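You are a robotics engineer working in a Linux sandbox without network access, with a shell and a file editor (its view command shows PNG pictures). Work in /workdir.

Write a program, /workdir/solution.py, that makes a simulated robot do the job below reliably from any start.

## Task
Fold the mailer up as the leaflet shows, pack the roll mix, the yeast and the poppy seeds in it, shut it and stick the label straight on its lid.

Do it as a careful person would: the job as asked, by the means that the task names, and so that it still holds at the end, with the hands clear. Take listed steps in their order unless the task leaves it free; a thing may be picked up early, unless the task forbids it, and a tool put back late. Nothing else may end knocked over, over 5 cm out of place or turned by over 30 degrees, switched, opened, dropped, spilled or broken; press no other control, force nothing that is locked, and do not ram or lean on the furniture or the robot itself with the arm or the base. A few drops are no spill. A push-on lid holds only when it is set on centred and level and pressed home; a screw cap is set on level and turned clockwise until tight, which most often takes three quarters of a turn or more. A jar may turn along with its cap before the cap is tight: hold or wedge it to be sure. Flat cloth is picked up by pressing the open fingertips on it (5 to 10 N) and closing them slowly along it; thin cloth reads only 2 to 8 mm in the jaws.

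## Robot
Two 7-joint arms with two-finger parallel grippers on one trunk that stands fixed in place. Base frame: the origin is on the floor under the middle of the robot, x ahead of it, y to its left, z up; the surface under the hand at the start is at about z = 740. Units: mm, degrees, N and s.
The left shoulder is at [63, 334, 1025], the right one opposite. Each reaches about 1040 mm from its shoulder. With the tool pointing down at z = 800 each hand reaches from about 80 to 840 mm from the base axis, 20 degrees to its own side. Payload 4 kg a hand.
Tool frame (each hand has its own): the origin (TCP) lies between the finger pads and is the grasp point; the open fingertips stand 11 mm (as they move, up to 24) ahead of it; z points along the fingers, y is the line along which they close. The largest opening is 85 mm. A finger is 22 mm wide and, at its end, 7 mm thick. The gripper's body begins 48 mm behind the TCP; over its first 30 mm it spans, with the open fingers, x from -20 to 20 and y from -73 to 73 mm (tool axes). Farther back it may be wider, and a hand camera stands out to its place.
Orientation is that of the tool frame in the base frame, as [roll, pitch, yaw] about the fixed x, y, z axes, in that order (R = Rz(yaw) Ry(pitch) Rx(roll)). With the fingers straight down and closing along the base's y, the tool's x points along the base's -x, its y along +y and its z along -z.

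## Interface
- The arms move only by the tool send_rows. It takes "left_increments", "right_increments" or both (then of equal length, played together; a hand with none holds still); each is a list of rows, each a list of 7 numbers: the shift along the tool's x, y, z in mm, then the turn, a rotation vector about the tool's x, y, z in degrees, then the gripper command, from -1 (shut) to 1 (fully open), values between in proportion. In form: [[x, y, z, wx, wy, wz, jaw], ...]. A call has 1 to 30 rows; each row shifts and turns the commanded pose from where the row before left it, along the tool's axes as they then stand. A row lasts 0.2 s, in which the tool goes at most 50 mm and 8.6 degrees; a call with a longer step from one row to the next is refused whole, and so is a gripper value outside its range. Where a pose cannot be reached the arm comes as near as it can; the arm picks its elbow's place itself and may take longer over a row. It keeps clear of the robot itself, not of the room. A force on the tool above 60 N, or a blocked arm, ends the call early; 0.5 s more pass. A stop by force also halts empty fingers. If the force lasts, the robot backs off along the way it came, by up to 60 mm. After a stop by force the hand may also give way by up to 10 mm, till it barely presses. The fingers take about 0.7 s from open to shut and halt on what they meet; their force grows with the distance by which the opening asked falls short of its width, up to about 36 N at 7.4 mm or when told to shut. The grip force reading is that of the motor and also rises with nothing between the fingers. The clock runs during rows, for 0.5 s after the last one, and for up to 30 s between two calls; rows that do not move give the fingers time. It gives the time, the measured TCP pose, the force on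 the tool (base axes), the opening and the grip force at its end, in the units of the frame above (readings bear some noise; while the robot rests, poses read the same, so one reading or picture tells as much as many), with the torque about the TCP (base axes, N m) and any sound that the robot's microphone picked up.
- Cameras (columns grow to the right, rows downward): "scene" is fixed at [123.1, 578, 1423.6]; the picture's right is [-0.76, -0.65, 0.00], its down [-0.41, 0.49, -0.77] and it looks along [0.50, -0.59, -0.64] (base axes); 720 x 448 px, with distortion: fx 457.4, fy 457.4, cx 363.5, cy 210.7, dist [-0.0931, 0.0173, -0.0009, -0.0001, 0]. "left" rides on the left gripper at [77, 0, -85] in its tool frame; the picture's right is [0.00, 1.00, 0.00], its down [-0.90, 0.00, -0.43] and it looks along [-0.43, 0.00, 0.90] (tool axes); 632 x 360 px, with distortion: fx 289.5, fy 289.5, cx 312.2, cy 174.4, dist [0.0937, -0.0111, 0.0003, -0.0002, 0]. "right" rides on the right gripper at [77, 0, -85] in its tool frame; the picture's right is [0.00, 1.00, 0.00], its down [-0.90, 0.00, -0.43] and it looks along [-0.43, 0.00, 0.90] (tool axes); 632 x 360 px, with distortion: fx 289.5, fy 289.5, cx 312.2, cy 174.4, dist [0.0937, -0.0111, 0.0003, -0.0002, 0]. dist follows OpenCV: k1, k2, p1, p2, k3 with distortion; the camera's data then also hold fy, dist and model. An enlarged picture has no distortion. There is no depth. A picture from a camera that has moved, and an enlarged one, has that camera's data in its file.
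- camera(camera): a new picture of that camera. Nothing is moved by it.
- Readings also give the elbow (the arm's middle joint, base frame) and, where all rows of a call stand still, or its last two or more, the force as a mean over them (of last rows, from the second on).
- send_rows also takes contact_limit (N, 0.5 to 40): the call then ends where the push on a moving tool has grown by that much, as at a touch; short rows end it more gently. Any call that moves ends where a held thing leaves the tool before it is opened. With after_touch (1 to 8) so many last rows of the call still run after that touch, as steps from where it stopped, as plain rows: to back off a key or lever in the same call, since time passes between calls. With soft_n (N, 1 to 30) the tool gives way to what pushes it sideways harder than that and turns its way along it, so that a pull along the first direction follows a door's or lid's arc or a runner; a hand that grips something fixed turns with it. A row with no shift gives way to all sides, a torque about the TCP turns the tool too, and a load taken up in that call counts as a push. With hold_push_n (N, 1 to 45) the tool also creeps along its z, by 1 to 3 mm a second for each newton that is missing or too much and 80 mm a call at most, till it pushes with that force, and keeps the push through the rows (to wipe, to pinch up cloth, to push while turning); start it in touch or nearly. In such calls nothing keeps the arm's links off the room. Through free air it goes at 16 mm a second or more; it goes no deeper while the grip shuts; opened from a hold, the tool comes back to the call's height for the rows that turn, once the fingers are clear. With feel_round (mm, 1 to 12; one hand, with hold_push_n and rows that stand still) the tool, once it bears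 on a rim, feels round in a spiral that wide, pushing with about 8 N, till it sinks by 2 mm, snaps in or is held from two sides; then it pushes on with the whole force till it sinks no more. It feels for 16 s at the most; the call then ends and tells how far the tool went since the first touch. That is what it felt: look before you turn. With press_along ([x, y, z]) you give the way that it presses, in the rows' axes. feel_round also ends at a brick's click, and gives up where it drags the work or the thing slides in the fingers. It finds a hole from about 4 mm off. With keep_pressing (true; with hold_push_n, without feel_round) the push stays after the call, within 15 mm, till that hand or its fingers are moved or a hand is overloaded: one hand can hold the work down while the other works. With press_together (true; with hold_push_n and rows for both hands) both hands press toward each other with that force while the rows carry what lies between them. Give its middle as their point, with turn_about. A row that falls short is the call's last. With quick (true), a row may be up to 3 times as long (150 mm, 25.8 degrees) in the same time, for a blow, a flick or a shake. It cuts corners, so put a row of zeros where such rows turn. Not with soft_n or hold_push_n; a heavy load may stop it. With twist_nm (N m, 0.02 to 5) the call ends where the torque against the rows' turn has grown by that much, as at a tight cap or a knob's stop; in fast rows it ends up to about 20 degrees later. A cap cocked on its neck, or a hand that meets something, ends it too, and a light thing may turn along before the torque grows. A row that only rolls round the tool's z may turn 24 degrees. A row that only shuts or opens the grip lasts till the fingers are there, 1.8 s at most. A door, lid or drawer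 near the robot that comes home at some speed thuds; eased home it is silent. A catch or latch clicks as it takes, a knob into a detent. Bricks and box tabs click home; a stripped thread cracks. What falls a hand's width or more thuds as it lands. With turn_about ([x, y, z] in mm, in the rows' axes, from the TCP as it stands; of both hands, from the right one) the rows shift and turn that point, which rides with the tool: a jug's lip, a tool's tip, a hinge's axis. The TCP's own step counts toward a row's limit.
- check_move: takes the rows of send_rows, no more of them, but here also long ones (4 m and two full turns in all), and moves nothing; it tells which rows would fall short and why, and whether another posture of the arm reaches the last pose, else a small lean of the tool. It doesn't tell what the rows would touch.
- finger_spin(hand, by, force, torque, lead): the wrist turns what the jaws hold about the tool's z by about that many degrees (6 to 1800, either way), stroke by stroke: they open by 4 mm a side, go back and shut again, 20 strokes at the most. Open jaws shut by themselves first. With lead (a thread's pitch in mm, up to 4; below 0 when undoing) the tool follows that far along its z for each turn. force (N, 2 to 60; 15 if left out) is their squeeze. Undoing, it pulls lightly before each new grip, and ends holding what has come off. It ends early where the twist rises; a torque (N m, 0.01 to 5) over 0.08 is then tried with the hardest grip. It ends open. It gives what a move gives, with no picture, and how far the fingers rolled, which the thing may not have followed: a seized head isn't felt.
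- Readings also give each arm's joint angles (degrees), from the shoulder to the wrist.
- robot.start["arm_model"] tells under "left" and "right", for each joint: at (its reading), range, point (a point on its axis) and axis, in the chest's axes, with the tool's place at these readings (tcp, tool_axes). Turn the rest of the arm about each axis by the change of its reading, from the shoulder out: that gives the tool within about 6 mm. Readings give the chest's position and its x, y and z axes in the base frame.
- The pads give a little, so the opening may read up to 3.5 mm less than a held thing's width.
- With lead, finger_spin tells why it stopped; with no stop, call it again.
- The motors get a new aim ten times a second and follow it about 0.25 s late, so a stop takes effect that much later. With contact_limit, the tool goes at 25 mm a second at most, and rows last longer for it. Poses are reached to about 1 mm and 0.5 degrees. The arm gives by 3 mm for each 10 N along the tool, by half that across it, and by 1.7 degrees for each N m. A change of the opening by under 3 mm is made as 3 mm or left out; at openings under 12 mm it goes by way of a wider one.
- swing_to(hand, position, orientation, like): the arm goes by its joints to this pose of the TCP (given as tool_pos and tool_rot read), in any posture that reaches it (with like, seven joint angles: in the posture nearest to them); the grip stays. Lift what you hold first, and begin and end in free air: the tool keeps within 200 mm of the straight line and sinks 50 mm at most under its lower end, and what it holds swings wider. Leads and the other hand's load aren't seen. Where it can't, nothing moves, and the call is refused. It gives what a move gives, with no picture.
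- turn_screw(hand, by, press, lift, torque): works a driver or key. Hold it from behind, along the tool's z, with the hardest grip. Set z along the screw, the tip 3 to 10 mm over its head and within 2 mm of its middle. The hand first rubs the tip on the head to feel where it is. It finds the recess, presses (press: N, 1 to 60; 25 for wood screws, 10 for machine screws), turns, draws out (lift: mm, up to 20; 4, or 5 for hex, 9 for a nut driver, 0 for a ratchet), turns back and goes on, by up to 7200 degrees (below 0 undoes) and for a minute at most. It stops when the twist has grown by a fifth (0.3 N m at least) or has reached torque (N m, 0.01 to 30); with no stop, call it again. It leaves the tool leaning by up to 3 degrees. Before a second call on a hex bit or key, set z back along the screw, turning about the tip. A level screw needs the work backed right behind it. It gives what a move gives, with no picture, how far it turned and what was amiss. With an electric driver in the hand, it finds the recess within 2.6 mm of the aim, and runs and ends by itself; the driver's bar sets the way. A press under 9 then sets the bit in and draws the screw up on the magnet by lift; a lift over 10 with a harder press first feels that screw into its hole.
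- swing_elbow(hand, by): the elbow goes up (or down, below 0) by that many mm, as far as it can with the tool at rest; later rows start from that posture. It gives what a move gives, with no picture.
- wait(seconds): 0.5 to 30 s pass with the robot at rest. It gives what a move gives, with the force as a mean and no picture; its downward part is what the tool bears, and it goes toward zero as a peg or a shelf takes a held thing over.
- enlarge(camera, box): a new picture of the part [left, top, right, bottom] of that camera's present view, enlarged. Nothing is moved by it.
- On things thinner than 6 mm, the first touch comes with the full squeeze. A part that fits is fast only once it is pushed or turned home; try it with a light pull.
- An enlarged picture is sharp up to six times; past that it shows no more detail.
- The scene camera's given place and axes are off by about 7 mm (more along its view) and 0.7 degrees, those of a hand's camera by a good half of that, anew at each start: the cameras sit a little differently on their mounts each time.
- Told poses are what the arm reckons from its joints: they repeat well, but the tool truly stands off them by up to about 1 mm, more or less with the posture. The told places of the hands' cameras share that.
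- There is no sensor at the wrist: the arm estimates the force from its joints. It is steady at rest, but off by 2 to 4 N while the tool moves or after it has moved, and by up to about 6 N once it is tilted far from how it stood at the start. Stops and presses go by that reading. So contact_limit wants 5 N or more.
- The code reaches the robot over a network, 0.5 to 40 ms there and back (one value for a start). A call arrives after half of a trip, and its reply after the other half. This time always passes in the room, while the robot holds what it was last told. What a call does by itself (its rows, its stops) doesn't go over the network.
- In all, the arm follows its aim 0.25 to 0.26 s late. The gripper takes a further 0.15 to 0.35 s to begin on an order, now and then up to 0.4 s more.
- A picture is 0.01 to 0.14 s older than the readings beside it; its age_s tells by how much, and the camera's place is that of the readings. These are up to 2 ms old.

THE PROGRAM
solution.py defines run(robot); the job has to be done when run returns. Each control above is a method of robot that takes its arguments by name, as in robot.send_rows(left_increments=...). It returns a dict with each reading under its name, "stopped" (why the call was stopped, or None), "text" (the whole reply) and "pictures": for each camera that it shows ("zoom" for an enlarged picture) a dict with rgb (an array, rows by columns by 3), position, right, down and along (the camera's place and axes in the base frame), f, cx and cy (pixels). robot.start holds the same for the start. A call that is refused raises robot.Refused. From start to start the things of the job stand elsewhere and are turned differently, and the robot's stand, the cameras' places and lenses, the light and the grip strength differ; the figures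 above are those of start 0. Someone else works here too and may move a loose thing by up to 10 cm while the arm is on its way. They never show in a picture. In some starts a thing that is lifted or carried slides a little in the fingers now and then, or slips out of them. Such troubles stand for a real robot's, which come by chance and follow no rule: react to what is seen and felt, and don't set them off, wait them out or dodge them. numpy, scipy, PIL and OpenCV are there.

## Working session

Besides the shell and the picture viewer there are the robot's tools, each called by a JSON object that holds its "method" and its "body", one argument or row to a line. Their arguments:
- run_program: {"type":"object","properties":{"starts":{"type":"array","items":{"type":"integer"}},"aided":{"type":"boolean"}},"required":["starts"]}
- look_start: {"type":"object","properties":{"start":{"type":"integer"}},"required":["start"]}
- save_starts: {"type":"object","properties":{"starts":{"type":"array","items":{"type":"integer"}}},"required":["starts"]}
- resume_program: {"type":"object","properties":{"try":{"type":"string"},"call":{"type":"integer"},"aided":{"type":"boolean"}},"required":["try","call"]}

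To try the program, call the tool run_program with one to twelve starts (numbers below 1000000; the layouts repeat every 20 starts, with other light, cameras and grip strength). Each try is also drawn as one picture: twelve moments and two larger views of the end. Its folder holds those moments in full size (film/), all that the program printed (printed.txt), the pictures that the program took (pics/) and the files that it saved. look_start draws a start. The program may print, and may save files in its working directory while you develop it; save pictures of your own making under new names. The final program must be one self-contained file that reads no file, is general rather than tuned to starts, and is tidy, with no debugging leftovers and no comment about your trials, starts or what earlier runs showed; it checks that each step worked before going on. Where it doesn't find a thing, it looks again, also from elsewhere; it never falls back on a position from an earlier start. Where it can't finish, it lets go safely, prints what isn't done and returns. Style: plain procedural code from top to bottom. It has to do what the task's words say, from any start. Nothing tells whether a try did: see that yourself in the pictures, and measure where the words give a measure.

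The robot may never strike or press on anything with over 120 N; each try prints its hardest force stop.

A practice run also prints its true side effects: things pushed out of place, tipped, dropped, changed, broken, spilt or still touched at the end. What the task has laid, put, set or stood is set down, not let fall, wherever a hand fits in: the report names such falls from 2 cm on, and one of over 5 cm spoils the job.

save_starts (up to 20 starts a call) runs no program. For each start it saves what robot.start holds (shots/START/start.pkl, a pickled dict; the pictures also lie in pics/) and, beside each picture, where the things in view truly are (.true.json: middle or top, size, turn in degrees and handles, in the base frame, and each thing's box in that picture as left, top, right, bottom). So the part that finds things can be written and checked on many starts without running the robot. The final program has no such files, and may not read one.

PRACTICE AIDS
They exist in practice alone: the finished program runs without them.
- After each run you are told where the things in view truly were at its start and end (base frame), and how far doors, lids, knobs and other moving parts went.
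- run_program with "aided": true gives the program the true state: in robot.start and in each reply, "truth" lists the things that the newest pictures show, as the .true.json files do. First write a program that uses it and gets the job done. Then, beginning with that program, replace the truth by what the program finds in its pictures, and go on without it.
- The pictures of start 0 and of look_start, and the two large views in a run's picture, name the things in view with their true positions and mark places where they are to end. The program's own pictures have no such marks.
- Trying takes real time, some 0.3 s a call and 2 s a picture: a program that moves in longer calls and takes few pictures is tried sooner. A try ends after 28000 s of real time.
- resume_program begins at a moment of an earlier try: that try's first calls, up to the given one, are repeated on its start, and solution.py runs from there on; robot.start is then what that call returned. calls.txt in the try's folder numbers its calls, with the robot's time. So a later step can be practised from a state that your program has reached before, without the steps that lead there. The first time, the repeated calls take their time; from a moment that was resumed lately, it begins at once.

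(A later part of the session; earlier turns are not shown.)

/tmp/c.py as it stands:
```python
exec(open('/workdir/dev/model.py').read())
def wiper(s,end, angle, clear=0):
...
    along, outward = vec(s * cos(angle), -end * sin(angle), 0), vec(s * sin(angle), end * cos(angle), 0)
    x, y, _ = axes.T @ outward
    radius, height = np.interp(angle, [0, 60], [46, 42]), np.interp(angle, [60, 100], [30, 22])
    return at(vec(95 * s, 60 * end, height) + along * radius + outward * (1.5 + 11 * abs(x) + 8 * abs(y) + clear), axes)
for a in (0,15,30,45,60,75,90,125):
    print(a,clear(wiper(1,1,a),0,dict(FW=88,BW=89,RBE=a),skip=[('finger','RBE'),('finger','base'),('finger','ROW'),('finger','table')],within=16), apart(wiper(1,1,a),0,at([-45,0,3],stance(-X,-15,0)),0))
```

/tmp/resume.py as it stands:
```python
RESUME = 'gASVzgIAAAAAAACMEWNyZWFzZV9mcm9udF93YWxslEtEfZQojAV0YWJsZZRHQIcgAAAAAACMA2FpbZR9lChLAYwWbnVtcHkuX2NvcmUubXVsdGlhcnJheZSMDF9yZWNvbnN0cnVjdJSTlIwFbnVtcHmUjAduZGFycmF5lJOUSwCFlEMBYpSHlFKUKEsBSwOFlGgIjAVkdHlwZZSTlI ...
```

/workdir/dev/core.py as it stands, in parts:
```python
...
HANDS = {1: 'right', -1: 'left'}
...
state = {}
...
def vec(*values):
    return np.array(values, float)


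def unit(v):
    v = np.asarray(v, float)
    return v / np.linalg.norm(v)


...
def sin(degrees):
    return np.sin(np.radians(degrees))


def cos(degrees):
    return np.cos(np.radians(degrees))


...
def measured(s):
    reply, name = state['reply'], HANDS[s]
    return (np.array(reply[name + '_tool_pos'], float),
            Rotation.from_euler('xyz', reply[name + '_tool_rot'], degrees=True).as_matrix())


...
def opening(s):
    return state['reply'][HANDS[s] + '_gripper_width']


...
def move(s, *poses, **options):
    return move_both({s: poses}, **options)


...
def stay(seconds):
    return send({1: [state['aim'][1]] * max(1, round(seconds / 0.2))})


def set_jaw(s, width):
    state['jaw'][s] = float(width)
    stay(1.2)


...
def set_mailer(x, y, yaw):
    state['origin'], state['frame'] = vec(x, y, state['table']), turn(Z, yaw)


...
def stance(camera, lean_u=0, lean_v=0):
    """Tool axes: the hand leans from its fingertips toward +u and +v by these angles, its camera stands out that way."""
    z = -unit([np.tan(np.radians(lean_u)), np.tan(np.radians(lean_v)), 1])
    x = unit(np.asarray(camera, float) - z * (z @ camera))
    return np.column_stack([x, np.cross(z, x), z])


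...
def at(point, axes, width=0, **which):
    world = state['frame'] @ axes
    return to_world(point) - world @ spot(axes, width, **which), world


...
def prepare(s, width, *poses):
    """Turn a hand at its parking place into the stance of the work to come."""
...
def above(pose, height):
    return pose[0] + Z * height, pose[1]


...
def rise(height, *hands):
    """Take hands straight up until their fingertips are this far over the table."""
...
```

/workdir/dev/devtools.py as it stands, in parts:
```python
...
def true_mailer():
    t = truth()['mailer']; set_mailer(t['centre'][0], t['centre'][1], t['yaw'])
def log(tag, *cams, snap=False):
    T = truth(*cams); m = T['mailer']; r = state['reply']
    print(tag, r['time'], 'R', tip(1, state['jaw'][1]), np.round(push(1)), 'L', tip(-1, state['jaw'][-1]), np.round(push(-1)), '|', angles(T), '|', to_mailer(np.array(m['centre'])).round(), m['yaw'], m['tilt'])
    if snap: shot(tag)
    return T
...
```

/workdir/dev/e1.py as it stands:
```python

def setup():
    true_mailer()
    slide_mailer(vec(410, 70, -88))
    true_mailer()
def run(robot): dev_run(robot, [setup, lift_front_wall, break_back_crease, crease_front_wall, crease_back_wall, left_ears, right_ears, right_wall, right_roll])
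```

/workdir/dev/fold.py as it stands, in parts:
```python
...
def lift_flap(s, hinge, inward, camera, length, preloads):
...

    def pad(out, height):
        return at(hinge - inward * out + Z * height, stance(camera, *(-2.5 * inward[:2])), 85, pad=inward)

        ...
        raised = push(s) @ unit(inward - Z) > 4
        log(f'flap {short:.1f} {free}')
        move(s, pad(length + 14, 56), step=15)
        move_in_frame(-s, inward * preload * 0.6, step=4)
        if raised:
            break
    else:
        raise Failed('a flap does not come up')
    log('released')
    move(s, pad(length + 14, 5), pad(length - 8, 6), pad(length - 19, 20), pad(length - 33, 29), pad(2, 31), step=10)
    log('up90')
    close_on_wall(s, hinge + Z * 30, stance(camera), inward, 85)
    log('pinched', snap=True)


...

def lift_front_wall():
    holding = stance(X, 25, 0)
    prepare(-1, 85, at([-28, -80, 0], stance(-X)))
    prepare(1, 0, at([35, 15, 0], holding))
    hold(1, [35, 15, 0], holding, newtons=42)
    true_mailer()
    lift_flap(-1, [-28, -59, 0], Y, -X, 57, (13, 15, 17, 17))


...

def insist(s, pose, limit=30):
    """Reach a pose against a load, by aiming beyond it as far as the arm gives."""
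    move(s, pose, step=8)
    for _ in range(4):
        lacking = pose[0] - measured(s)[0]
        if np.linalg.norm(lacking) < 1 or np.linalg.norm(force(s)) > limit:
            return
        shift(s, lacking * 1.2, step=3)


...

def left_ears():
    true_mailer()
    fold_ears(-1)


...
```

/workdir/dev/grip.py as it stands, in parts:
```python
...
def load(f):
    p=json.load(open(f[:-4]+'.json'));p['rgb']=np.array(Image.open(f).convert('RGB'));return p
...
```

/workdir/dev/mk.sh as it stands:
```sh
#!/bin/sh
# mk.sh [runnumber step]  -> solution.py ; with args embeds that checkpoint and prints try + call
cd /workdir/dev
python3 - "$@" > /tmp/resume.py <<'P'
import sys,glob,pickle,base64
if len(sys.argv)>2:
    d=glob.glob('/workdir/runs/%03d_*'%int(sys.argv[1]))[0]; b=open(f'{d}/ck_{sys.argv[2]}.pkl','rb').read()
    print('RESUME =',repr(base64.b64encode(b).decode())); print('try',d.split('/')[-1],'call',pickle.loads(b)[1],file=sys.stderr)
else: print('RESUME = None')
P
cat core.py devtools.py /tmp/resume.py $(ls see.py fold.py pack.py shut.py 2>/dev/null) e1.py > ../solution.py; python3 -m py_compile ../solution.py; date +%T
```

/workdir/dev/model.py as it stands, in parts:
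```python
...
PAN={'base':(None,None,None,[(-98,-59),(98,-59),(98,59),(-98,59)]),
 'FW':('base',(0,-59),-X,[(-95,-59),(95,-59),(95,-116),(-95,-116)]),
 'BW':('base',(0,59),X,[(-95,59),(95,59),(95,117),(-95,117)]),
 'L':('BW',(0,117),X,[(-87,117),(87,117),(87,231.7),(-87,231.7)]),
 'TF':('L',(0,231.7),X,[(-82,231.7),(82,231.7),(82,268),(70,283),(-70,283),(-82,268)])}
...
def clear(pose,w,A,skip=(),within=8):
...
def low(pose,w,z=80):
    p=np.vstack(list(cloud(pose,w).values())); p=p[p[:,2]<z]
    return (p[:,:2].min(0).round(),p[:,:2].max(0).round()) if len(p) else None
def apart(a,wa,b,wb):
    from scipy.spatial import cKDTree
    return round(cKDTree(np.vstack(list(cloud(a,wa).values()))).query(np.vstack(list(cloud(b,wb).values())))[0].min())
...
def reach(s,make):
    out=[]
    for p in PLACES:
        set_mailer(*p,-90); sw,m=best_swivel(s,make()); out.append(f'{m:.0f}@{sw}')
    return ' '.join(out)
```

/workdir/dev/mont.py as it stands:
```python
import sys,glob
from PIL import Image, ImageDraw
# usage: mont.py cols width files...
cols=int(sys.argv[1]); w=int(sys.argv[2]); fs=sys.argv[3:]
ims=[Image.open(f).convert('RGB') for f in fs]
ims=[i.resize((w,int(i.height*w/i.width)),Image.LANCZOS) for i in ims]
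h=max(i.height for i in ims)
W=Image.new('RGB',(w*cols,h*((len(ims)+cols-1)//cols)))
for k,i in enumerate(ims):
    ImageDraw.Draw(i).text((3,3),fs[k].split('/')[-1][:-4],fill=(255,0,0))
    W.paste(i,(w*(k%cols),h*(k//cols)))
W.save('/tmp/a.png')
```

View /tmp/a.png

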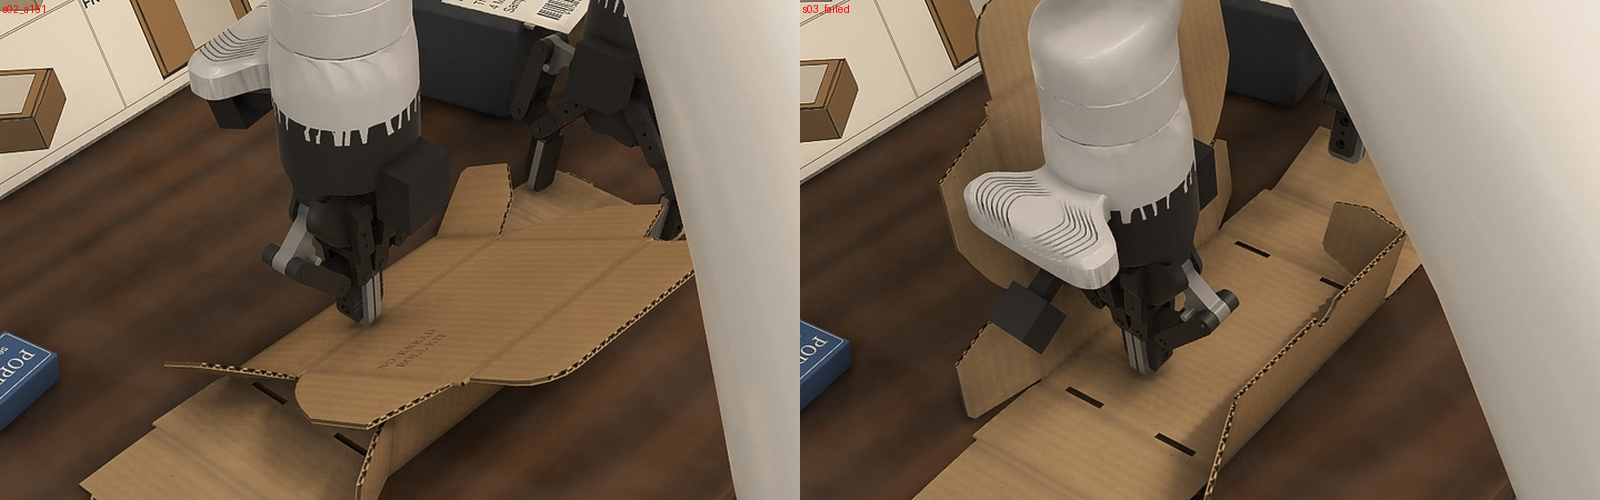

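```bash
cd /workdir
python3 - <<'E'
p='/workdir/dev/fold.py'; t=open(p).read()
a=t.index('def insist'); b=t.index('def left_ears')
t=t[:a]+'''def press_over(s, pressing):
    """Press a wall far over and keep it there, making up for the arm's give, until its crease has set."""
    beyond = 0
    for angle in [140, 144, 148, 151, 154] + [155] * 6:
        position, axes = pressing(angle)
        onward = unit(pressing(angle + 1)[0] - position)
        move(s, (position + onward * beyond, axes), step=5)
        stay(0.4)
        beyond = np.clip(beyond + 0.8 * (position - measured(s)[0]) @ onward, 0, 16)
        if angle in (148, 154): log(f'over{angle} {beyond:.1f}')
    log(f'over {beyond:.1f}')


def crease_back_wall():
    def behind(angle, r=48, lean=10, u=-30):
        axes, normal = stance(Y, -lean, 0), vec(0, -sin(angle), cos(angle))
        x, y, z = axes.T @ normal
        gap = 1.5 + 11 * abs(x) + 7 * abs(y) + max(0, -z * 28)
        return at(vec(u, 59 + r * cos(angle), 1.5 + r * sin(angle)) - normal * gap, axes)

    set_jaw(-1, 30)
    rise(150, -1)
    true_mailer()
    beside = behind(20, 188, 45, -110)
    over = [behind(a, 188, 45, -62) for a in range(20, 131, 10)] + [behind(134, 140, 35, -62), behind(136, 90, 20, -45), behind(137)]
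    prepare(-1, 0, beside, *over[::2])
    move(-1, above(beside, 120), beside, *over, step=25)
    press_over(-1, behind)
    move(-1, *over[:4:-1], behind(70, 188, 45, -170), step=25)
    log('free')


def crease_front_wall():
    def face(angle, r=44):
        return at([-28, -59 - r * cos(angle) - 1.5 * sin(angle), 1.5 + r * sin(angle) - 1.5 * cos(angle)], axes, lead=Y)

    axes = stance(-X, 0, 0)
    over = [at([-28, -105, 22], axes, lead=Y)] + [face(a) for a in range(75, 136, 15)]
    prepare(-1, 0, *over)
    true_mailer()
    move(-1, at([-28, -130, 120], axes), at([-28, -130, 22], axes))
    move(-1, *over, step=12)
    press_over(-1, face)
    move(-1, *over[:0:-1], at([-28, -100, 44], axes), step=12)
    rise(150, -1)
    log('free')


def fold_ears(s):
    """Wipe the two ears of one side round their creases, well past square, since they spring back."""
    def wiper(end, angle, clear=0):
        dodge = np.interp(angle, [40, 100], [0, 1]) * (end > 0)
        axes = stance(vec(s * cos(60 * dodge), -sin(60 * dodge), 0), (30 - 10 * dodge) * s, np.interp(angle, [0, 50], [0, -14]) * (end > 0))
        along, outward = vec(s * cos(angle), -end * sin(angle), 0), vec(s * sin(angle), end * cos(angle), 0)
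        x, y, _ = axes.T @ outward
        radius, height = np.interp(angle, [0, 60], [46, 42]), np.interp(angle, [60, 100], [30, 22])
        return at(vec(95 * s, 60 * end, height) + along * radius + outward * (1.5 + 11 * abs(x) + 8 * abs(y) + clear), axes)

    prepare(s, 0, wiper(1, -45), wiper(1, 125), wiper(-1, 125))
    for end in (1, -1):
        first = at([125 * s, 125 * end, 30], stance(X * s, 30 * s, 0))
        aside = at([165 * s, 125 * end, 160], stance(X * s, 30 * s, 0))
        move(s, aside, first)
        log('ear start', HANDS[s], 'scene')
        move(s, *[wiper(end, a) for a in range(-35, 126, 10)], step=10)
        log('ear', HANDS[s], 'scene')
        stay(6)
        move(s, *[wiper(end, a) for a in range(120, 49, -10)], step=14)
        move(s, wiper(end, 40, 10), at([170 * s, 50 * end, 50], aside[1] if False else stance(X * s, 30 * s, 0)), at([180 * s, 50 * end, 160], stance(X * s, 30 * s, 0)))
        log('ear free', HANDS[s], 'scene')


'''+t[b:]
t=t.replace("aside[1] if False else ","")
open(p,'w').write(t)
E
sed -i 's/crease_front_wall, crease_back_wall/crease_back_wall, crease_front_wall/' dev/e1.py
cat >> /tmp/c.py <<'E'
for a in (-35,-25,-15,-5):
    print(a,clear(wiper(1,1,a),0,dict(FW=88,BW=93,RBE=a),skip=[('finger','RBE'),('finger','base'),('finger','ROW'),('finger','table')],within=16),low(wiper(1,1,a),0))
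p=at([125,125,30],stance(X,30,0)); print(clear(p,0,dict(FW=88,BW=93,RBE=-35),within=20),low(p,0))
E
python3 /tmp/c.py | tail -5
python3 - <<'E'
import pickle
p='/workdir/runs/029_start1/ck_crease_front_wall.pkl'; n,c,s=pickle.load(open(p,'rb')); pickle.dump(('crease_back_wall',c,s),open('/workdir/runs/029_start1/ck_cbw.pkl','wb'))
E
dev/mk.sh 29 cbw
```

```text
-35 knuckle/RLW:11 (array([115.,  51.]), array([264., 144.]))
-25  (array([122.,  45.]), array([271., 137.]))
-15 box/RLW:15 (array([127.,  37.]), array([276., 129.]))
-5 box/RLW:13 (array([130.,  28.]), array([279., 121.]))
knuckle/RLW:19 (array([115.,  79.]), array([264., 171.]))
22:05:20try 029_start1 call 68
```

{"method": "resume_program", "body": {
  "try": "029_start1",
  "call": 68,
  "aided": true
}}

```text
start 1: the program ran to its end; ended at 369 s after 190 calls; force stops 0; side effects: kit box is still touched; kit box right side is still touched; kit box right inner is still touched; picture: runs/033_start1/film.png
truly, at the start (base frame, mm): mailer middle [401.0, 103.0, 741.0], turned -104.0 degrees; roll mix middle [614.0, 396.0, 756.0], turned -65.0 degrees; mailer inside top [405.0, 102.0, 743.0], turned -104.0 degrees; yeast middle [407.0, 440.0, 750.0], turned -83.0 degrees; poppy seeds middle [559.0, 270.0, 750.0], turned 98.0 degrees; label middle [534.0, -235.0, 815.0], turned -78.0 degrees; mailer right back ear middle [456.0, -36.0, 741.0], turned to 0.0 degrees (shut 90.0, open 0.0); mailer right lid wing middle [546.0, -44.0, 741.0], turned to 0.0 degrees (shut 90.0, open 0.0); mailer right wall top middle [363.0, -53.0, 741.0], turned to 0.0 degrees (shut 90.0, open 0.0); mailer right outer wall middle [370.0, -21.0, 741.0], turned to -0.0 degrees (shut 90.0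, open 0.0); mailer right inner wall middle [355.0, -84.0, 741.0], turned to 0.0 degrees (shut 90.0, open 0.0); label feeder middle [569.0, -227.0, 777.0], turned -78.0 degrees; mailer back wall middle [486.0, 82.0, 741.0], turned to -0.0 degrees (shut 90.0, open 0.0); mailer lid middle [570.0, 61.0, 741.0], turned to -0.0 degrees (shut 90.0, open 0.0); mailer right front ear middle [288.0, 6.0, 741.0], turned to -0.0 degrees (shut 90.0, open 0.0); mailer left inner wall middle [446.0, 289.0, 741.0], turned to 0.0 degrees (shut 90.0, open 0.0)
truly, at the end (base frame, mm): mailer middle [412.0, 87.0, 741.0], turned -94.0 degrees; roll mix middle [614.0, 396.0, 756.0], turned -65.0 degrees; mailer inside top [416.0, 87.0, 743.0], turned -94.0 degrees; yeast middle [407.0, 440.0, 750.0], turned -83.0 degrees; poppy seeds middle [559.0, 270.0, 750.0], turned 98.0 degrees; label middle [534.0, -235.0, 815.0], turned -78.0 degrees; mailer right wall top middle [405.0, -7.0, 801.0], turned to 57.7 degrees (shut 90.0, open 0.0); mailer right inner wall middle [405.0, -4.0, 775.0], turned to 121.7 degrees (shut 90.0, open 0.0); mailer right outer wall middle [405.0, -10.0, 771.0], turned to 90.5 degrees (shut 90.0, open 0.0); mailer right front ear middle [369.0, -5.0, 772.0], turned to 89.9 degrees (shut 90.0, open 0.0); mailer right back ear middle [441.0, -10.0, 772.0], turned to 89.9 degrees (shut 90.0, open 0.0); mailer front wall middle [350.0, 92.0, 770.0], turned to 83.4 degrees (shut 90.0, open 0.0); mailer left front ear middle [382.0, 194.0, 772.0], turned to 70.1 degrees (shut 90.0, open 0.0); mailer left back ear middle [456.0, 188.0, 772.0], turned to 71.9 degrees (shut 90.0, open 0.0); mailer back wall middle [474.0, 83.0, 770.0], turned to 83.6 degrees (shut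 90.0, open 0.0); mailer left outer wall middle [421.0, 215.0, 742.0], turned to 0.1 degrees (shut 90.0, open 0.0)
truly, parts that move: mailer right back ear turns from 90 (shut) to 0 (open) degrees: 0 at the start, -62.5 to 122.2 on the way, 89.9 at the end; mailer right lid wing turns from 90 (shut) to 0 (open) degrees: 0 at the start, 0 to 0.4 on the way, 0.3 at the end; mailer right wall top turns from 90 (shut) to 0 (open) degrees: 0 at the start, -2.2 to 57.7 on the way, 57.7 at the end; mailer right outer wall turns from 90 (shut) to 0 (open) degrees: -0 at the start, -0.1 to 90.5 on the way, 90.5 at the end; mailer right inner wall turns from 90 (shut) to 0 (open) degrees: 0 at the start, 0 to 125.5 on the way, 121.7 at the end; mailer back wall turns from 90 (shut) to 0 (open) degrees: -0 at the start, -0 to 157.6 on the way, 83.6 at the end; mailer lid turns from 90 (shut) to 0 (open) degrees: -0 at the start, -0.4 to 6.2 on the way, 0.6 at the end; mailer right front ear turns from 90 (shut) to 0 (open) degrees: -0 at the start, -30.8 to 123 on the way, 89.9 at the end
72 LFE=70 | [0. 0. 1.] -94.0 0
flap -0.3 [-17.5   1.4  -6.8] 312.5 R [139.6   0.3  54.5] [-6.  1. -5.] L [-47.7  -1.    4.5] [ 10.   0. -42.] | BW=87 FW=86 LBE=72 LFE=70 RBE=71 RFE=71 RIW=62 RWT=7 | [0. 0. 1.] -94.0 0
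released 314.7 R [189.4   0.4  57.5] [ 1. -1.  2.] L [-47.7  -1.    4.7] [ -1.   0. -41.] | BW=87 FW=86 LBE=72 LFE=70 RBE=71 RFE=71 RIW=28 | [0. 0. 1.] -94.0 0
up90 318.5 R [121.8   0.   32.4] [-5. -1. -0.] L [-47.7  -1.    4.7] [ -1.   0. -41.] | BW=85 FW=82 LBE=72 LFE=70 RBE=112 RFE=111 RIW=69 ROW=6 RWT=12 | [-0.  1.  1.] -94.0 0
  ! 326.5 ['stopped in row 1 (right hand): the held thing left the tool; the commanded pose is now the measured one']
pinched 334.2 R [147.7  -0.2  33.2] [14. -0.  2.] L [-47.5  -1.2   4.7] [  2.   4. -45.] | BW=79 FW=80 LBE=72 LFE=70 RBE=70 RFE=68 RIW=80 ROW=2 RWT=4 | [-17.   2.   1.] -94.0 0
held 347.6 R [96.1 -0.1 94.1] [-2. -2.  2.] L [-45.3  -0.7   4.8] [ -1.   1. -43.] | BW=76 FW=76 LBE=72 LFE=70 RBE=86 RFE=86 RIW=14 ROW=79 RWT=-2 | [-15.   2.   1.] -94.0 0
free 351.2 R [ 95.7  -0.8 161. ] [-1. -2.  4.] L [-45.3  -0.6   4.8] [ -1.   1. -44.] | BW=76 FW=76 LBE=72 LFE=70 RIW=41 | [-15.   2.   1.] -94.0 0
start 351.2 R [ 95.7  -0.8 163.6] [-1. -2.  4.] L [-45.3  -0.6   4.8] [ -1.   1. -44.] | BW=76 FW=76 LBE=72 LFE=70 RIW=41 | [-15.   2.   1.] -94.0 0
roll45 357.2 R [71. -0. 54.] [  5.  -1. -13.] L [-45.2  -0.7   4.8] [ -1.   1. -43.] | BW=77 FW=77 LBE=72 LFE=70 RBE=95 RFE=95 RIW=102 ROW=83 RWT=9 | [-15.   2.   1.] -94.0 0
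roll30 358.2 R [64.   0.  47.7] [  9.   2. -27.] L [-45.2  -0.7   4.8] [ -1.   1. -42.] | BW=77 FW=77 LBE=72 LFE=70 RBE=98 RFE=98 RIW=108 ROW=85 RWT=3 | [-15.   2.   1.] -94.0 0
gap36 360.2 R [65.9 -0.  49.4] [ 13.   3. -28.] L [-45.2  -0.7   4.8] [ -1.   1. -42.] | BW=79 FW=79 LBE=72 LFE=70 RBE=102 RFE=102 RIW=111 ROW=88 RWT=2 | [-15.   2.   1.] -94.0 0
gap24 363.1 R [72.8  0.2 48.7] [ 12.   4. -27.] L [-45.2  -0.5   4.8] [ -1.   1. -43.] | BW=80 FW=80 LBE=72 LFE=70 RBE=88 RFE=88 RIW=120 ROW=84 | [-15.   2.   1.] -94.0 0
  ! 365.8 ['stopped in row 2 (right hand): the held thing left the tool; the commanded pose is now the measured one']
gap14 366.5 R [85.4  0.5 36. ] [11.  2. -7.] L [-45.3  -0.8   4.8] [ -3.   3. -44.] | BW=83 FW=83 LBE=72 LFE=70 RBE=90 RFE=90 RIW=125 ROW=90 RWT=47 | [-11.   2.   1.] -94.0 0
shut 369.2 R [84.3  0.3 34.8] [14. -1. -4.] L [-45.2  -0.7   4.8] [ -3.   4. -45.] | BW=84 FW=83 LBE=72 LFE=70 RBE=90 RFE=90 RIW=122 ROW=90 RWT=58 | [-10.   2.   1.] -94.0 0
9.2
real 454
```

```bash
cd /workdir; head -28 runs/033_start1/printed.txt | cut -c1-220; python3 dev/mont.py 3 640 runs/033_start1/s*.png
```

```text
over148 6.8 140.4 R [192.4  -2.    3.5] [ -2.   0. -36.] L [-29.   25.3  35.9] [ 1. -7. -9.] | BW=143 LBE=-14 RBE=-14 | [0. 0. 2.] -93.0 0
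over154 10.9 143.8 R [192.4  -2.    3.5] [ -2.  -0. -36.] L [-29.1  21.8  30.9] [  1.  -6. -16.] | BW=150 LBE=-30 RBE=-30 | [0. 0. 1.] -93.0 0
over 2.3 153.6 R [192.3  -2.    3.4] [ -3.   0. -36.] L [-28.9  19.3  27.4] [ 0. -3. -3.] | BW=154 LBE=-53 RBE=-53 | [ 0. -1.  2.] -93.0 0
free 159.2 R [192.3  -2.1   3.4] [ -3.   0. -36.] L [-169.3  142.2  171. ] [-1. -1. -0.] | BW=94 FW=51 LBE=-31 L=2 RBE=-31 | [ 0. -1.  2.] -93.0 0
over148 2.7 179.1 R [192.1  -0.7   3.4] [ -2.  -0. -34.] L [-28.3 -28.5  28.1] [ 0.  4. -8.] | BW=94 FW=140 LFE=-7 L=2 RBE=-31 RFE=-7 | [-0.  4.  2.] -94.0 0
over154 4.7 182.3 R [192.1  -0.7   3.4] [ -2.  -0. -34.] L [-28.2 -25.7  24.5] [  2.   6. -14.] | BW=94 FW=145 LFE=-19 L=2 RBE=-31 RFE=-19 | [-0.  4.  1.] -94.0 0
over 5.0 192.2 R [192.1  -0.7   3.4] [ -2.  -0. -34.] L [-28.4 -24.1  22.3] [  2.   6. -15.] | BW=94 FW=149 LFE=-31 RBE=-31 RFE=-31 | [-0.  4.  1.] -94.0 0
free 195.9 R [192.1  -0.8   3.4] [ -2.   0. -34.] L [ -28.2 -100.1  150.8] [-0. -2.  1.] | FW=89 LFE=-14 RBE=-31 RFE=-14 | [-0.  4.  2.] -94.0 0
ear start 205.2 R [192.3  -1.4   3.3] [ -2.   0. -34.] L [-125.5  124.8   30.6] [-0. -1. -1.] | BW=94 LBE=-31 RBE=-31 RFE=-14 | [0. 0. 2.] -94.0 0
ear 210.5 R [192.3  -1.5   3.3] [ -2.   0. -34.] L [-81.8  17.3  23.4] [ 2. -1. -1.] | BW=91 LBE=125 LFE=-14 RBE=-31 RFE=-14 | [ 0. -1.  2.] -93.0 0
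ear free 222.1 R [192.3  -1.5   3.3] [ -2.  -0. -34.] L [-180.9   49.6  160.5] [-0. -2.  1.] | LBE=72 RBE=-31 RFE=-14 | [ 0. -1.  2.] -93.0 0
ear start 224.5 R [192.3  -1.5   3.3] [ -2.   0. -34.] L [-125.3 -126.1   30.1] [-1. -3. -2.] | FW=89 LBE=72 LFE=-14 RBE=-31 RFE=-14 | [ 0. -1.  2.] -93.0 0
ear 228.8 R [192.4  -1.4   3.3] [ -2.   0. -34.] L [-83.5 -17.5  22.8] [ 2. -2. -1.] | FW=91 LBE=72 LFE=121 RBE=-31 RFE=-14 | [1. 0. 2.] -94.0 0
ear free 239.1 R [192.4  -1.5   3.3] [ -2.   0. -34.] L [-181.2  -50.8  160.9] [-1. -2. -1.] | LBE=72 LFE=70 RBE=-31 RFE=-14 | [1. 0. 2.] -94.0 0
ear start 254.2 R [124.6 125.1  29.6] [-0. -0.  2.] L [-47.7  -1.2   4.7] [ -0.  -0. -41.] | BW=87 FW=87 LBE=72 LFE=70 RBE=-31 | [0. 0. 1.] -94.0 0
ear 259.6 R [82.  17.5 22. ] [-2.  0.  3.] L [-47.7  -1.2   4.7] [ -0.  -0. -41.] | BW=89 FW=87 LBE=72 LFE=70 RBE=122 RFE=-14 | [0. 0. 1.] -94.0 0
ear free 271.6 R [180.4  49.8 160. ] [-0.  1.  3.] L [-47.7  -1.2   4.7] [ -0.  -0. -41.] | BW=87 FW=87 LBE=72 LFE=70 | [0. 0. 1.] -94.0 0
ear start 275.2 R [ 125.1 -124.6   29.5] [-1. -1.  2.] L [-47.7  -1.2   4.7] [ -0.  -0. -41.] | BW=87 FW=87 LBE=72 LFE=70 RFE=-14 | [0. 0. 1.] -94.0 0
ear 279.6 R [ 82.9 -17.6  22.3] [-0. -2.  2.] L [-47.7  -1.2   4.7] [ -0.  -0. -40.] | BW=87 FW=90 LBE=72 LFE=70 RBE=71 RFE=123 | [0. 0. 1.] -94.0 0
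ear free 290.4 R [180.5 -50.8 160.3] [-1. -0.  3.] L [-47.7  -1.1   4.7] [  0.  -0. -41.] | BW=87 FW=86 LBE=72 LFE=70 | [0. 0. 1.] -94.0 0
flap -0.3 [-17.5   1.4  -6.8] 312.5 R [139.6   0.3  54.5] [-6.  1. -5.] L [-47.7  -1.    4.5] [ 10.   0. -42.] | BW=87 FW=86 LBE=72 LFE=70 RBE=71 RFE=71 RIW=62 RWT=7 | [0. 0. 1.] -94.0 0
released 314.7 R [189.4   0.4  57.5] [ 1. -1.  2.] L [-47.7  -1.    4.7] [ -1.   0. -41.] | BW=87 FW=86 LBE=72 LFE=70 RBE=71 RFE=71 RIW=28 | [0. 0. 1.] -94.0 0
up90 318.5 R [121.8   0.   32.4] [-5. -1. -0.] L [-47.7  -1.    4.7] [ -1.   0. -41.] | BW=85 FW=82 LBE=72 LFE=70 RBE=112 RFE=111 RIW=69 ROW=6 RWT=12 | [-0.  1.  1.] -94.0 0
  ! 326.5 ['stopped in row 1 (right hand): the held thing left the tool; the commanded pose is now the measured one']
pinched 334.2 R [147.7  -0.2  33.2] [14. -0.  2.] L [-47.5  -1.2   4.7] [  2.   4. -45.] | BW=79 FW=80 LBE=72 LFE=70 RBE=70 RFE=68 RIW=80 ROW=2 RWT=4 | [-17.   2.   1.] -94.0 0
held 347.6 R [96.1 -0.1 94.1] [-2. -2.  2.] L [-45.3  -0.7   4.8] [ -1.   1. -43.] | BW=76 FW=76 LBE=72 LFE=70 RBE=86 RFE=86 RIW=14 ROW=79 RWT=-2 | [-15.   2.   1.] -94.0 0
free 351.2 R [ 95.7  -0.8 161. ] [-1. -2.  4.] L [-45.3  -0.6   4.8] [ -1.   1. -44.] | BW=76 FW=76 LBE=72 LFE=70 RIW=41 | [-15.   2.   1.] -94.0 0
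start 351.2 R [ 95.7  -0.8 163.6] [-1. -2.  4.] L [-45.3  -0.6   4.8] [ -1.   1. -44.] | BW=76 FW=76 LBE=72 LFE=70 RIW=41 | [-15.   2.   1.] -94.0 0
```

View /tmp/a.png

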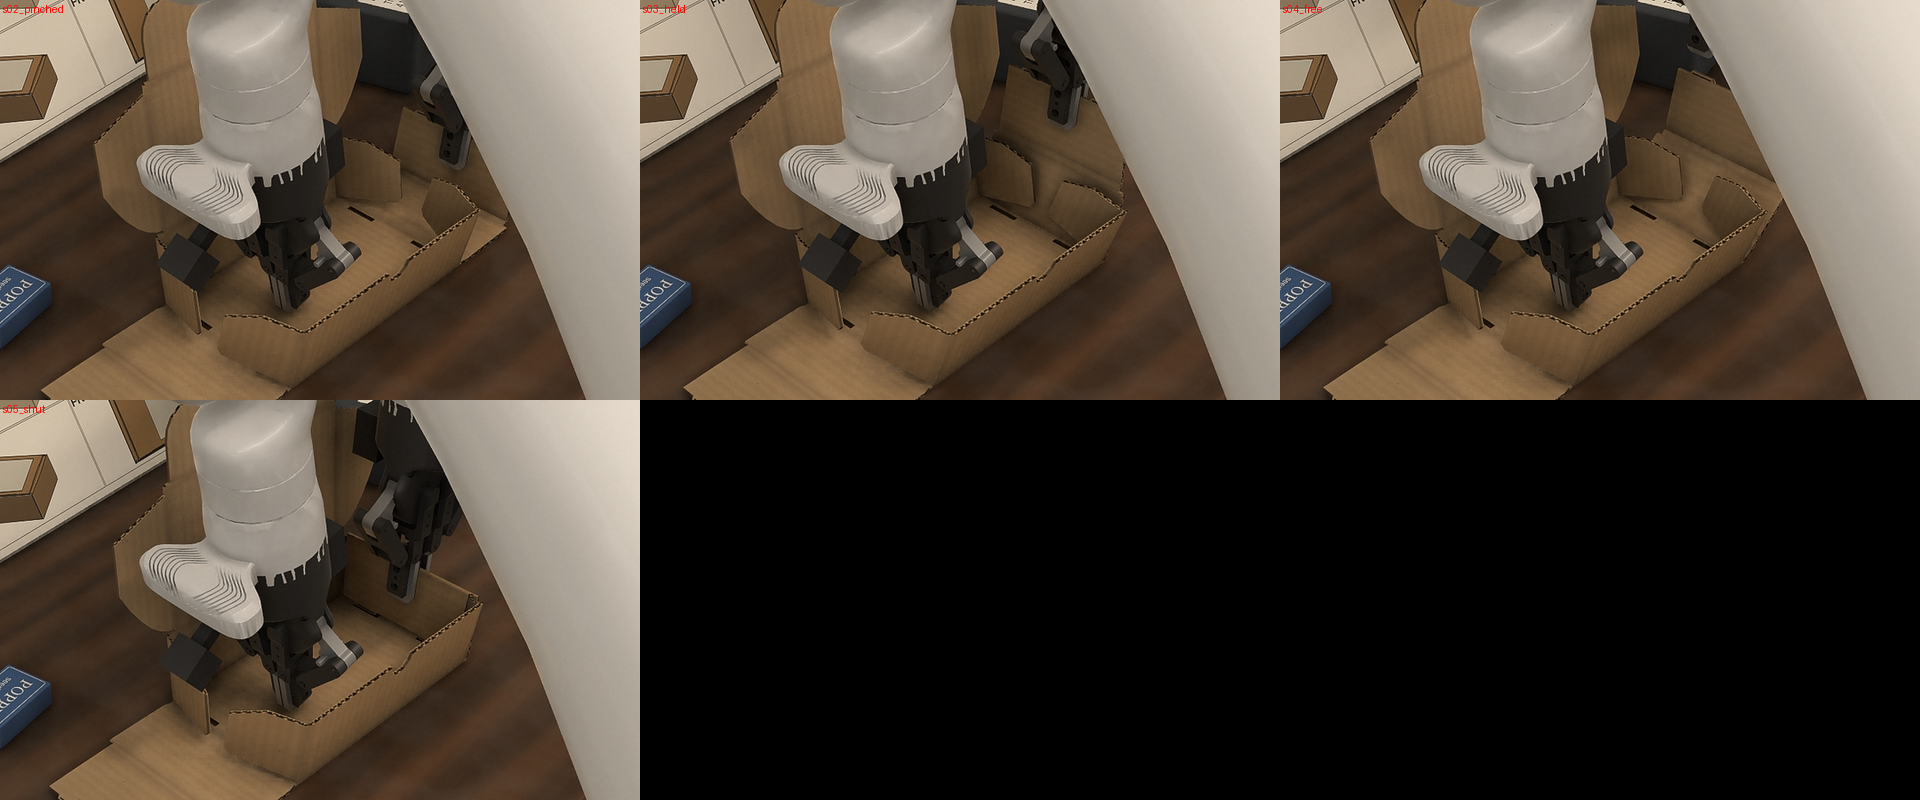

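```bash
cd /workdir; python3 - <<'E'
p='/workdir/dev/fold.py'; t=open(p).read()
a=t.index("    log('released')"); b=t.index('def lift_front_wall')
t=t[:a]+'''    state['jaw'][s] = 36
    move(s, pad(length + 14, 56, 36))
    stay(0.4)
    move(s, *[pad(out, height, 36) for out, height in ((length + 14, 14), (length - 10, 14), (length - 22, 22), (length - 35, 29), (10, 31))], step=10)
    log('up80')
    state['jaw'][s] = 0
    stay(0.4)
    move(s, at(hinge + Z * 30, stance(camera)), step=4)
    stay(0.8)
    log('pinched')
    print(opening(s))


'''+t[b:]
t=t.replace('''    def pad(out, height):
        return at(hinge - inward * out + Z * height, stance(camera, *(-2.5 * inward[:2])), 85, pad=inward)''','''    def pad(out, height, width=85):
        return at(hinge - inward * out + Z * height, stance(camera, *(-2.5 * inward[:2])), width, pad=inward)''')
t+='''

def click_test():
    s = 1
    true_mailer()
    axes = stance(-Y)
    move(s, at([95 * s, 0, 30], axes), step=4)
    for z in (26, 22, 18, 14, 10):
        move(s, at([95 * s, 0, z], axes), step=2)
        log(f'down{z}', HANDS[s], 'scene')
    set_jaw(s, 30)
    log('open', HANDS[s], 'scene')
    rise(120, s)
    log('up', HANDS[s], 'scene', snap=True)
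'''
open(p,'w').write(t)
E
sed -i 's/right_roll\])/right_roll, click_test])/' dev/e1.py; dev/mk.sh 33 end
```

```text
22:14:30try 033_start1 call 258
```

{"method": "resume_program", "body": {
  "try": "033_start1",
  "call": 258,
  "aided": true
}}

```text
start 1: the program ran to its end; ended at 380 s after 25 calls; force stops 0; side effects: kit box is still touched; picture: runs/034_start1/film.png
truly, at the start (base frame, mm): mailer middle [401.0, 103.0, 741.0], turned -104.0 degrees; roll mix middle [614.0, 396.0, 756.0], turned -65.0 degrees; mailer inside top [405.0, 102.0, 743.0], turned -104.0 degrees; yeast middle [407.0, 440.0, 750.0], turned -83.0 degrees; poppy seeds middle [559.0, 270.0, 750.0], turned 98.0 degrees; label middle [534.0, -235.0, 815.0], turned -78.0 degrees; mailer right back ear middle [456.0, -36.0, 741.0], turned to 0.0 degrees (shut 90.0, open 0.0); mailer right lid wing middle [546.0, -44.0, 741.0], turned to 0.0 degrees (shut 90.0, open 0.0); mailer right wall top middle [363.0, -53.0, 741.0], turned to 0.0 degrees (shut 90.0, open 0.0); mailer right outer wall middle [370.0, -21.0, 741.0], turned to -0.0 degrees (shut 90.0, open 0.0); mailer right inner wall middle [355.0, -84.0, 741.0], turned to 0.0 degrees (shut 90.0, open 0.0); label feeder middle [569.0, -227.0, 777.0], turned -78.0 degrees; mailer back wall middle [486.0, 82.0, 741.0], turned to -0.0 degrees (shut 90.0, open 0.0); mailer lid middle [570.0, 61.0, 741.0], turned to -0.0 degrees (shut 90.0, open 0.0); mailer right front ear middle [288.0, 6.0, 741.0], turned to -0.0 degrees (shut 90.0, open 0.0); mailer left inner wall middle [446.0, 289.0, 741.0], turned to 0.0 degrees (shut 90.0, open 0.0)
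truly, at the end (base frame, mm): mailer middle [412.0, 88.0, 741.0], turned -94.0 degrees; roll mix middle [614.0, 396.0, 756.0], turned -65.0 degrees; mailer inside top [416.0, 87.0, 743.0], turned -94.0 degrees; yeast middle [407.0, 440.0, 750.0], turned -83.0 degrees; poppy seeds middle [559.0, 270.0, 750.0], turned 98.0 degrees; label middle [534.0, -235.0, 815.0], turned -78.0 degrees; mailer front wall middle [350.0, 92.0, 770.0], turned to 83.5 degrees (shut 90.0, open 0.0); mailer left front ear middle [382.0, 194.0, 772.0], turned to 70.1 degrees (shut 90.0, open 0.0); mailer left back ear middle [457.0, 188.0, 772.0], turned to 71.9 degrees (shut 90.0, open 0.0); mailer back wall middle [474.0, 83.0, 770.0], turned to 83.6 degrees (shut 90.0, open 0.0); mailer right lid wing middle [475.0, -26.0, 858.0], turned to 0.3 degrees (shut 90.0, open 0.0); mailer right inner wall middle [404.0, -22.0, 805.0], turned to 71.5 degrees (shut 90.0, open 0.0); mailer left outer wall middle [421.0, 215.0, 742.0], turned to 0.1 degrees (shut 90.0, open 0.0); mailer right wall top middle [402.0, -48.0, 790.0], turned to 33.3 degrees (shut 90.0, open 0.0); mailer right front ear middle [368.0, -8.0, 772.0], turned to 81.5 degrees (shut 90.0, open 0.0); mailer right back ear middle [441.0, -14.0, 772.0], turned to 81.6 degrees (shut 90.0, open 0.0)
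truly, parts that move: mailer right back ear turns from 90 (shut) to 0 (open) degrees: 0 at the start, -62.5 to 122.2 on the way, 81.6 at the end; mailer right lid wing turns from 90 (shut) to 0 (open) degrees: 0 at the start, 0 to 0.4 on the way, 0.3 at the end; mailer right wall top turns from 90 (shut) to 0 (open) degrees: 0 at the start, -2.2 to 60.3 on the way, 33.3 at the end; mailer right outer wall turns from 90 (shut) to 0 (open) degrees: -0 at the start, -0.1 to 90.5 on the way, 88.4 at the end; mailer right inner wall turns from 90 (shut) to 0 (open) degrees: 0 at the start, 0 to 125.5 on the way, 71.5 at the end; mailer back wall turns from 90 (shut) to 0 (open) degrees: -0 at the start, -0 to 157.6 on the way, 83.6 at the end; mailer lid turns from 90 (shut) to 0 (open) degrees: -0 at the start, -0.4 to 6.2 on the way, 0.6 at the end; mailer right front ear turns from 90 (shut) to 0 (open) degrees: -0 at the start, -30.8 to 123 on the way, 81.5 at the end
down26 371.3 R [94.6 -1.9 34.9] [ -3.   6. -18.] L [-35.   -3.1   4.6] [ -3.   3. -45.] | BW=84 FW=84 LBE=72 LFE=70 RBE=90 RFE=90 RIW=121 ROW=90 RWT=59 | [0. 0. 1.] -94.0 0
down22 372.3 R [94.5 -1.8 34.8] [ -5.   8. -25.] L [-35.   -3.1   4.6] [ -3.   3. -44.] | BW=84 FW=84 LBE=72 LFE=70 RBE=90 RFE=90 RIW=120 ROW=90 RWT=59 | [0. 0. 1.] -94.0 0
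down18 373.2 R [94.4 -1.8 34.8] [ -7.   9. -33.] L [-35.   -3.1   4.6] [ -3.   3. -44.] | BW=84 FW=84 LBE=72 LFE=70 RBE=90 RFE=90 RIW=120 ROW=90 RWT=59 | [0. 0. 1.] -94.0 0
down14 374.2 R [94.4 -1.8 34.7] [ -9.  10. -42.] L [-35.   -3.1   4.6] [ -3.   3. -44.] | BW=84 FW=84 LBE=72 LFE=70 RBE=90 RFE=90 RIW=120 ROW=90 RWT=60 | [0. 0. 1.] -94.0 0
down10 375.1 R [94.4 -1.7 34.6] [-12.  11. -50.] L [-35.   -3.    4.6] [ -3.   3. -43.] | BW=84 FW=84 LBE=72 LFE=70 RBE=90 RFE=90 RIW=119 ROW=90 RWT=60 | [0. 0. 1.] -94.0 0
open 378.1 R [94.4 -1.8 35.7] [-0.  1. -0.] L [-35.   -3.    4.6] [ -3.   4. -45.] | BW=84 FW=84 LBE=72 LFE=70 RBE=89 RFE=89 RIW=107 ROW=88 RWT=48 | [-1. -0.  1.] -94.0 0
up 379.6 R [ 95.3  -1.3 119.9] [0. 0. 3.] L [-35.   -3.    4.6] [ -3.   4. -44.] | BW=84 FW=84 LBE=72 LFE=70 RBE=82 RFE=82 RIW=72 RWT=33 | [-1. -0.  1.] -94.0 0
real 27
```

```bash
cd /workdir; cat dev/grip.py | head -40; cat > /tmp/c.py <<'E'
exec(open('/workdir/dev/model.py').read())
A=dict(FW=86,BW=88,RBE=90,RFE=90,LBE=70,LFE=70,ROW=90,RWT=60,RIW=120)
for cam,name in((Y,'back'),(-Y,'front')):
  for lean in (0,30,40,50):
    for s in (1,-1):
        print(name,lean,s,reach(s,lambda:[at([95*s,25,30],stance(cam,0,-10)),at([95*s,25,14],stance(cam,0,-lean))]))
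    print('   ',clear(at([95,25,14],stance(cam,0,-lean)),12,A,within=12,skip=[('finger',k) for k in PAN]), apart(at([95,25,14],stance(cam,0,-lean)),12,at([-45,0,3],stance(-X,-15,0)),0))
E
python3 /tmp/c.py
```

```text
import json,numpy as np,cv2,glob
from PIL import Image
def load(f):
    p=json.load(open(f[:-4]+'.json'));p['rgb']=np.array(Image.open(f).convert('RGB'));return p
poses=[json.loads(l) for l in open('runs/005_start4/printed.txt') if l.startswith('[[')]
fs=sorted(glob.glob('runs/005_start4/pics/*zoom.png'))
outs=[]
k=2
for i,(f,(tp,tR)) in enumerate(zip(fs,poses)):
    p=load(f);tR=np.array(tR)
    a,z=np.meshgrid(np.arange(-110,130,1/k),np.arange(-200,40,1/k))
    L=np.stack([a,0*a,z],-1) if i==0 else np.stack([0*a,a,z],-1)
    P=L@tR.T+tp
    d=P-p['position'];zz=d@p['along']
    x=(d@p['right']/zz*p['f']+p['cx']).astype('f4');y=(d@p['down']/zz*p['f']+p['cy']).astype('f4')
    im=cv2.remap(p['rgb'],x,y,cv2.INTER_LINEAR)
    im=(255*(im/255.)**.55).astype('u1')
    for g in range(-100,130,20):
        cv2.line(im,((g+110)*k,470),((g+110)*k,480),(255,0,0));cv2.putText(im,str(g),((g+110)*k-12,465),0,.35,(255,0,0))
    for g in range(-200,40,20):
        cv2.line(im,(0,(g+200)*k),(10,(g+200)*k),(255,0,0));cv2.putText(im,str(g),(12,(g+200)*k+4),0,.35,(255,0,0))
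    outs.append(im)
Image.fromarray(np.hstack(outs[:3])).save('/tmp/a.png')
back 0 1 24@20 51@20 39@20 59@20 41@20
back 0 -1 33@20 15@20 47@20 31@20 28@20
    body/L:0 body/RLW:0 body/TF:0 cam/L:0 cam/RLW:0 hump/TF:0 knuckle/RBE:0 knuckle/RIW:0 knuckle/ROW:0 knuckle/RWT:0 hump/L:1 hump/RLW:3 58
back 30 1 6@20 37@20 19@20 47@20 25@20
back 30 -1 18@20 -180@20 29@20 10@20 10@20
    knuckle/RFE:0 knuckle/RIW:0 knuckle/RWT:0 knuckle/ROW:1 cam/L:7 cam/RLW:7 finger/table:8 knuckle/RBE:8 59
back 40 1 -180@20 27@20 12@20 38@20 18@20
back 40 -1 13@30 -180@20 23@20 2@20 3@20
    knuckle/RFE:0 knuckle/RIW:0 knuckle/ROW:0 knuckle/RWT:0 finger/table:7 knuckle/RBE:8 61
back 50 1 -180@20 19@40 8@30 24@20 17@50
back 50 -1 11@-20 -180@20 19@40 -180@20 -180@20
    knuckle/RFE:0 knuckle/RIW:0 knuckle/ROW:0 knuckle/RWT:0 knuckle/FW:3 finger/table:5 body/FW:9 knuckle/RBE:10 body/RFE:11 body/ROW:12 body/RWT:12 66
front 0 1 24@20 51@20 39@20 51@20 41@20
front 0 -1 33@20 15@20 47@20 31@20 28@20
    body/L:0 body/RLW:0 body/TF:0 box/L:0 box/RLW:0 knuckle/RBE:0 knuckle/RIW:0 knuckle/ROW:0 knuckle/RWT:0 58
front 30 1 6@20 37@20 19@20 47@20 25@20
front 30 -1 18@20 -180@20 29@20 10@20 10@20
    knuckle/RFE:0 knuckle/RIW:0 knuckle/RWT:0 knuckle/ROW:1 finger/table:8 knuckle/RBE:8 59
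front 40 1 -180@20 34@20 12@20 42@20 20@20
front 40 -1 13@20 -180@20 23@20 2@20 3@20
    knuckle/RFE:0 knuckle/RIW:0 knuckle/ROW:0 knuckle/RWT:0 finger/table:7 knuckle/RBE:8 61
front 50 1 -180@20 32@20 8@20 38@20 17@20
front 50 -1 11@20 -180@20 19@20 -180@20 -180@20
    knuckle/RFE:0 knuckle/RIW:0 knuckle/ROW:0 knuckle/RWT:0 knuckle/FW:3 finger/table:5 cam/table:8 body/FW:9 knuckle/RBE:10 body/RFE:11 body/ROW:12 body/RWT:12 66
```

```bash
cat > /tmp/c.py <<'E'
exec(open('/workdir/dev/model.py').read())
A=dict(FW=86,BW=88,RBE=90,RFE=90,LBE=70,LFE=70,ROW=90,RWT=60,RIW=120)
for v in (-42,):
 for az in (90,135,45,-90):
  for lu,lv in ((35,0),(45,0),(55,0),(35,20),(45,20),(45,30)):
    def P(s): return at([95*s,v,68],stance(vec(s*cos(az),-sin(az),0),-lu*s,-lv))
    set_mailer(450,80,-90)
    print(az,lu,lv,'apart',apart(P(1),0,at([95,2,30],stance(-Y)),10),'|',clear(P(1),0,A,within=14,skip=[('finger',k) for k in PAN]),'|',reach(-1,lambda:[P(1)]),'|',reach(1,lambda:[P(-1)]))
E
python3 /tmp/c.py
```

```text
90 35 0 apart 0 |  | 31@30 13@20 32@30 29@10 26@10 | 21@20 37@20 19@10 27@20 39@30
90 45 0 apart 1 |  | 25@20 10@20 36@20 27@20 22@20 | 17@20 41@20 32@20 21@10 33@20
90 55 0 apart 1 | knuckle/FW:10 | 21@20 10@20 36@20 27@20 20@20 | 14@20 35@20 30@20 49@20 29@20
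90 35 20 apart 0 |  | 20@20 -180@20 26@20 12@20 12@10 | 8@20 39@20 21@30 49@20 27@20
90 45 20 apart 1 |  | 14@40 -180@20 26@10 12@20 8@20 | 4@20 25@30 18@20 24@30 21@40
90 45 30 apart 0 |  | 10@30 -180@20 20@40 4@20 1@20 | -180@20 24@20 12@10 28@30 18@40
135 35 0 apart 0 |  | 31@20 13@20 26@20 29@20 26@20 | 21@20 36@30 36@20 19@10 25@20
135 45 0 apart 0 |  | 25@20 10@20 39@20 27@20 22@20 | 17@20 41@20 32@20 47@20 33@20
135 55 0 apart 1 |  | 21@20 10@20 36@20 27@20 20@20 | 14@20 35@20 30@20 49@20 29@20
135 35 20 apart 1 |  | 20@20 -180@20 26@20 12@20 12@10 | 8@20 39@20 21@30 49@20 27@20
135 45 20 apart 0 |  | 14@40 -180@20 26@10 12@20 8@20 | 4@20 25@30 18@20 24@30 21@40
135 45 30 apart 1 |  | 10@30 -180@20 20@40 4@20 1@20 | -180@20 24@20 12@10 28@30 18@40
45 35 0 apart 0 |  | 24@20 13@30 43@20 29@30 26@30 | 21@30 49@20 27@20 62@20 39@20
45 45 0 apart 0 |  | 25@20 10@20 39@40 22@0 22@20 | 17@20 22@20 31@40 38@30 20@20
45 55 0 apart 0 | knuckle/FW:11 | 21@20 10@20 35@20 27@20 20@20 | 14@20 35@20 30@20 25@20 29@20
45 35 20 apart 1 |  | 20@20 -180@20 26@20 12@20 12@10 | 8@20 39@20 21@30 49@20 27@20
45 45 20 apart 0 |  | 14@40 -180@20 26@10 12@20 8@20 | 4@20 25@30 18@20 24@30 21@40
45 45 30 apart 0 |  | 10@30 -180@20 20@40 4@20 1@20 | -180@20 24@20 12@10 28@30 18@40
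-90 35 0 apart 0 | cam/L:7 cam/TF:9 | 31@20 13@20 45@20 29@20 26@20 | 21@20 49@20 36@20 62@20 39@20
-90 45 0 apart 1 | cam/L:7 cam/TF:9 | 25@20 10@20 39@20 27@20 22@20 | 17@20 41@20 32@20 54@20 33@20
-90 55 0 apart 1 | cam/L:6 knuckle/FW:10 cam/TF:13 | 21@20 10@20 36@20 27@20 20@20 | 14@20 35@20 30@20 49@20 29@20
-90 35 20 apart 0 |  | 16@20 -180@20 23@40 12@20 12@10 | 8@20 22@50 21@10 33@20 23@0
-90 45 20 apart 1 |  | 14@0 -180@20 26@10 12@20 8@20 | 4@20 28@-10 18@20 24@10 22@0
-90 45 30 apart 0 |  | 10@30 -180@20 21@-10 4@20 1@20 | -180@20 24@20 12@10 17@20 15@30
```

```bash
cd /workdir; python3 dev/grip.py; python3 -c "
from PIL import Image
im=Image.open('/tmp/a.png'); im.resize((im.width*4//3,im.height*4//3)).save('/tmp/a.png')"
```

```text
(no output)
```

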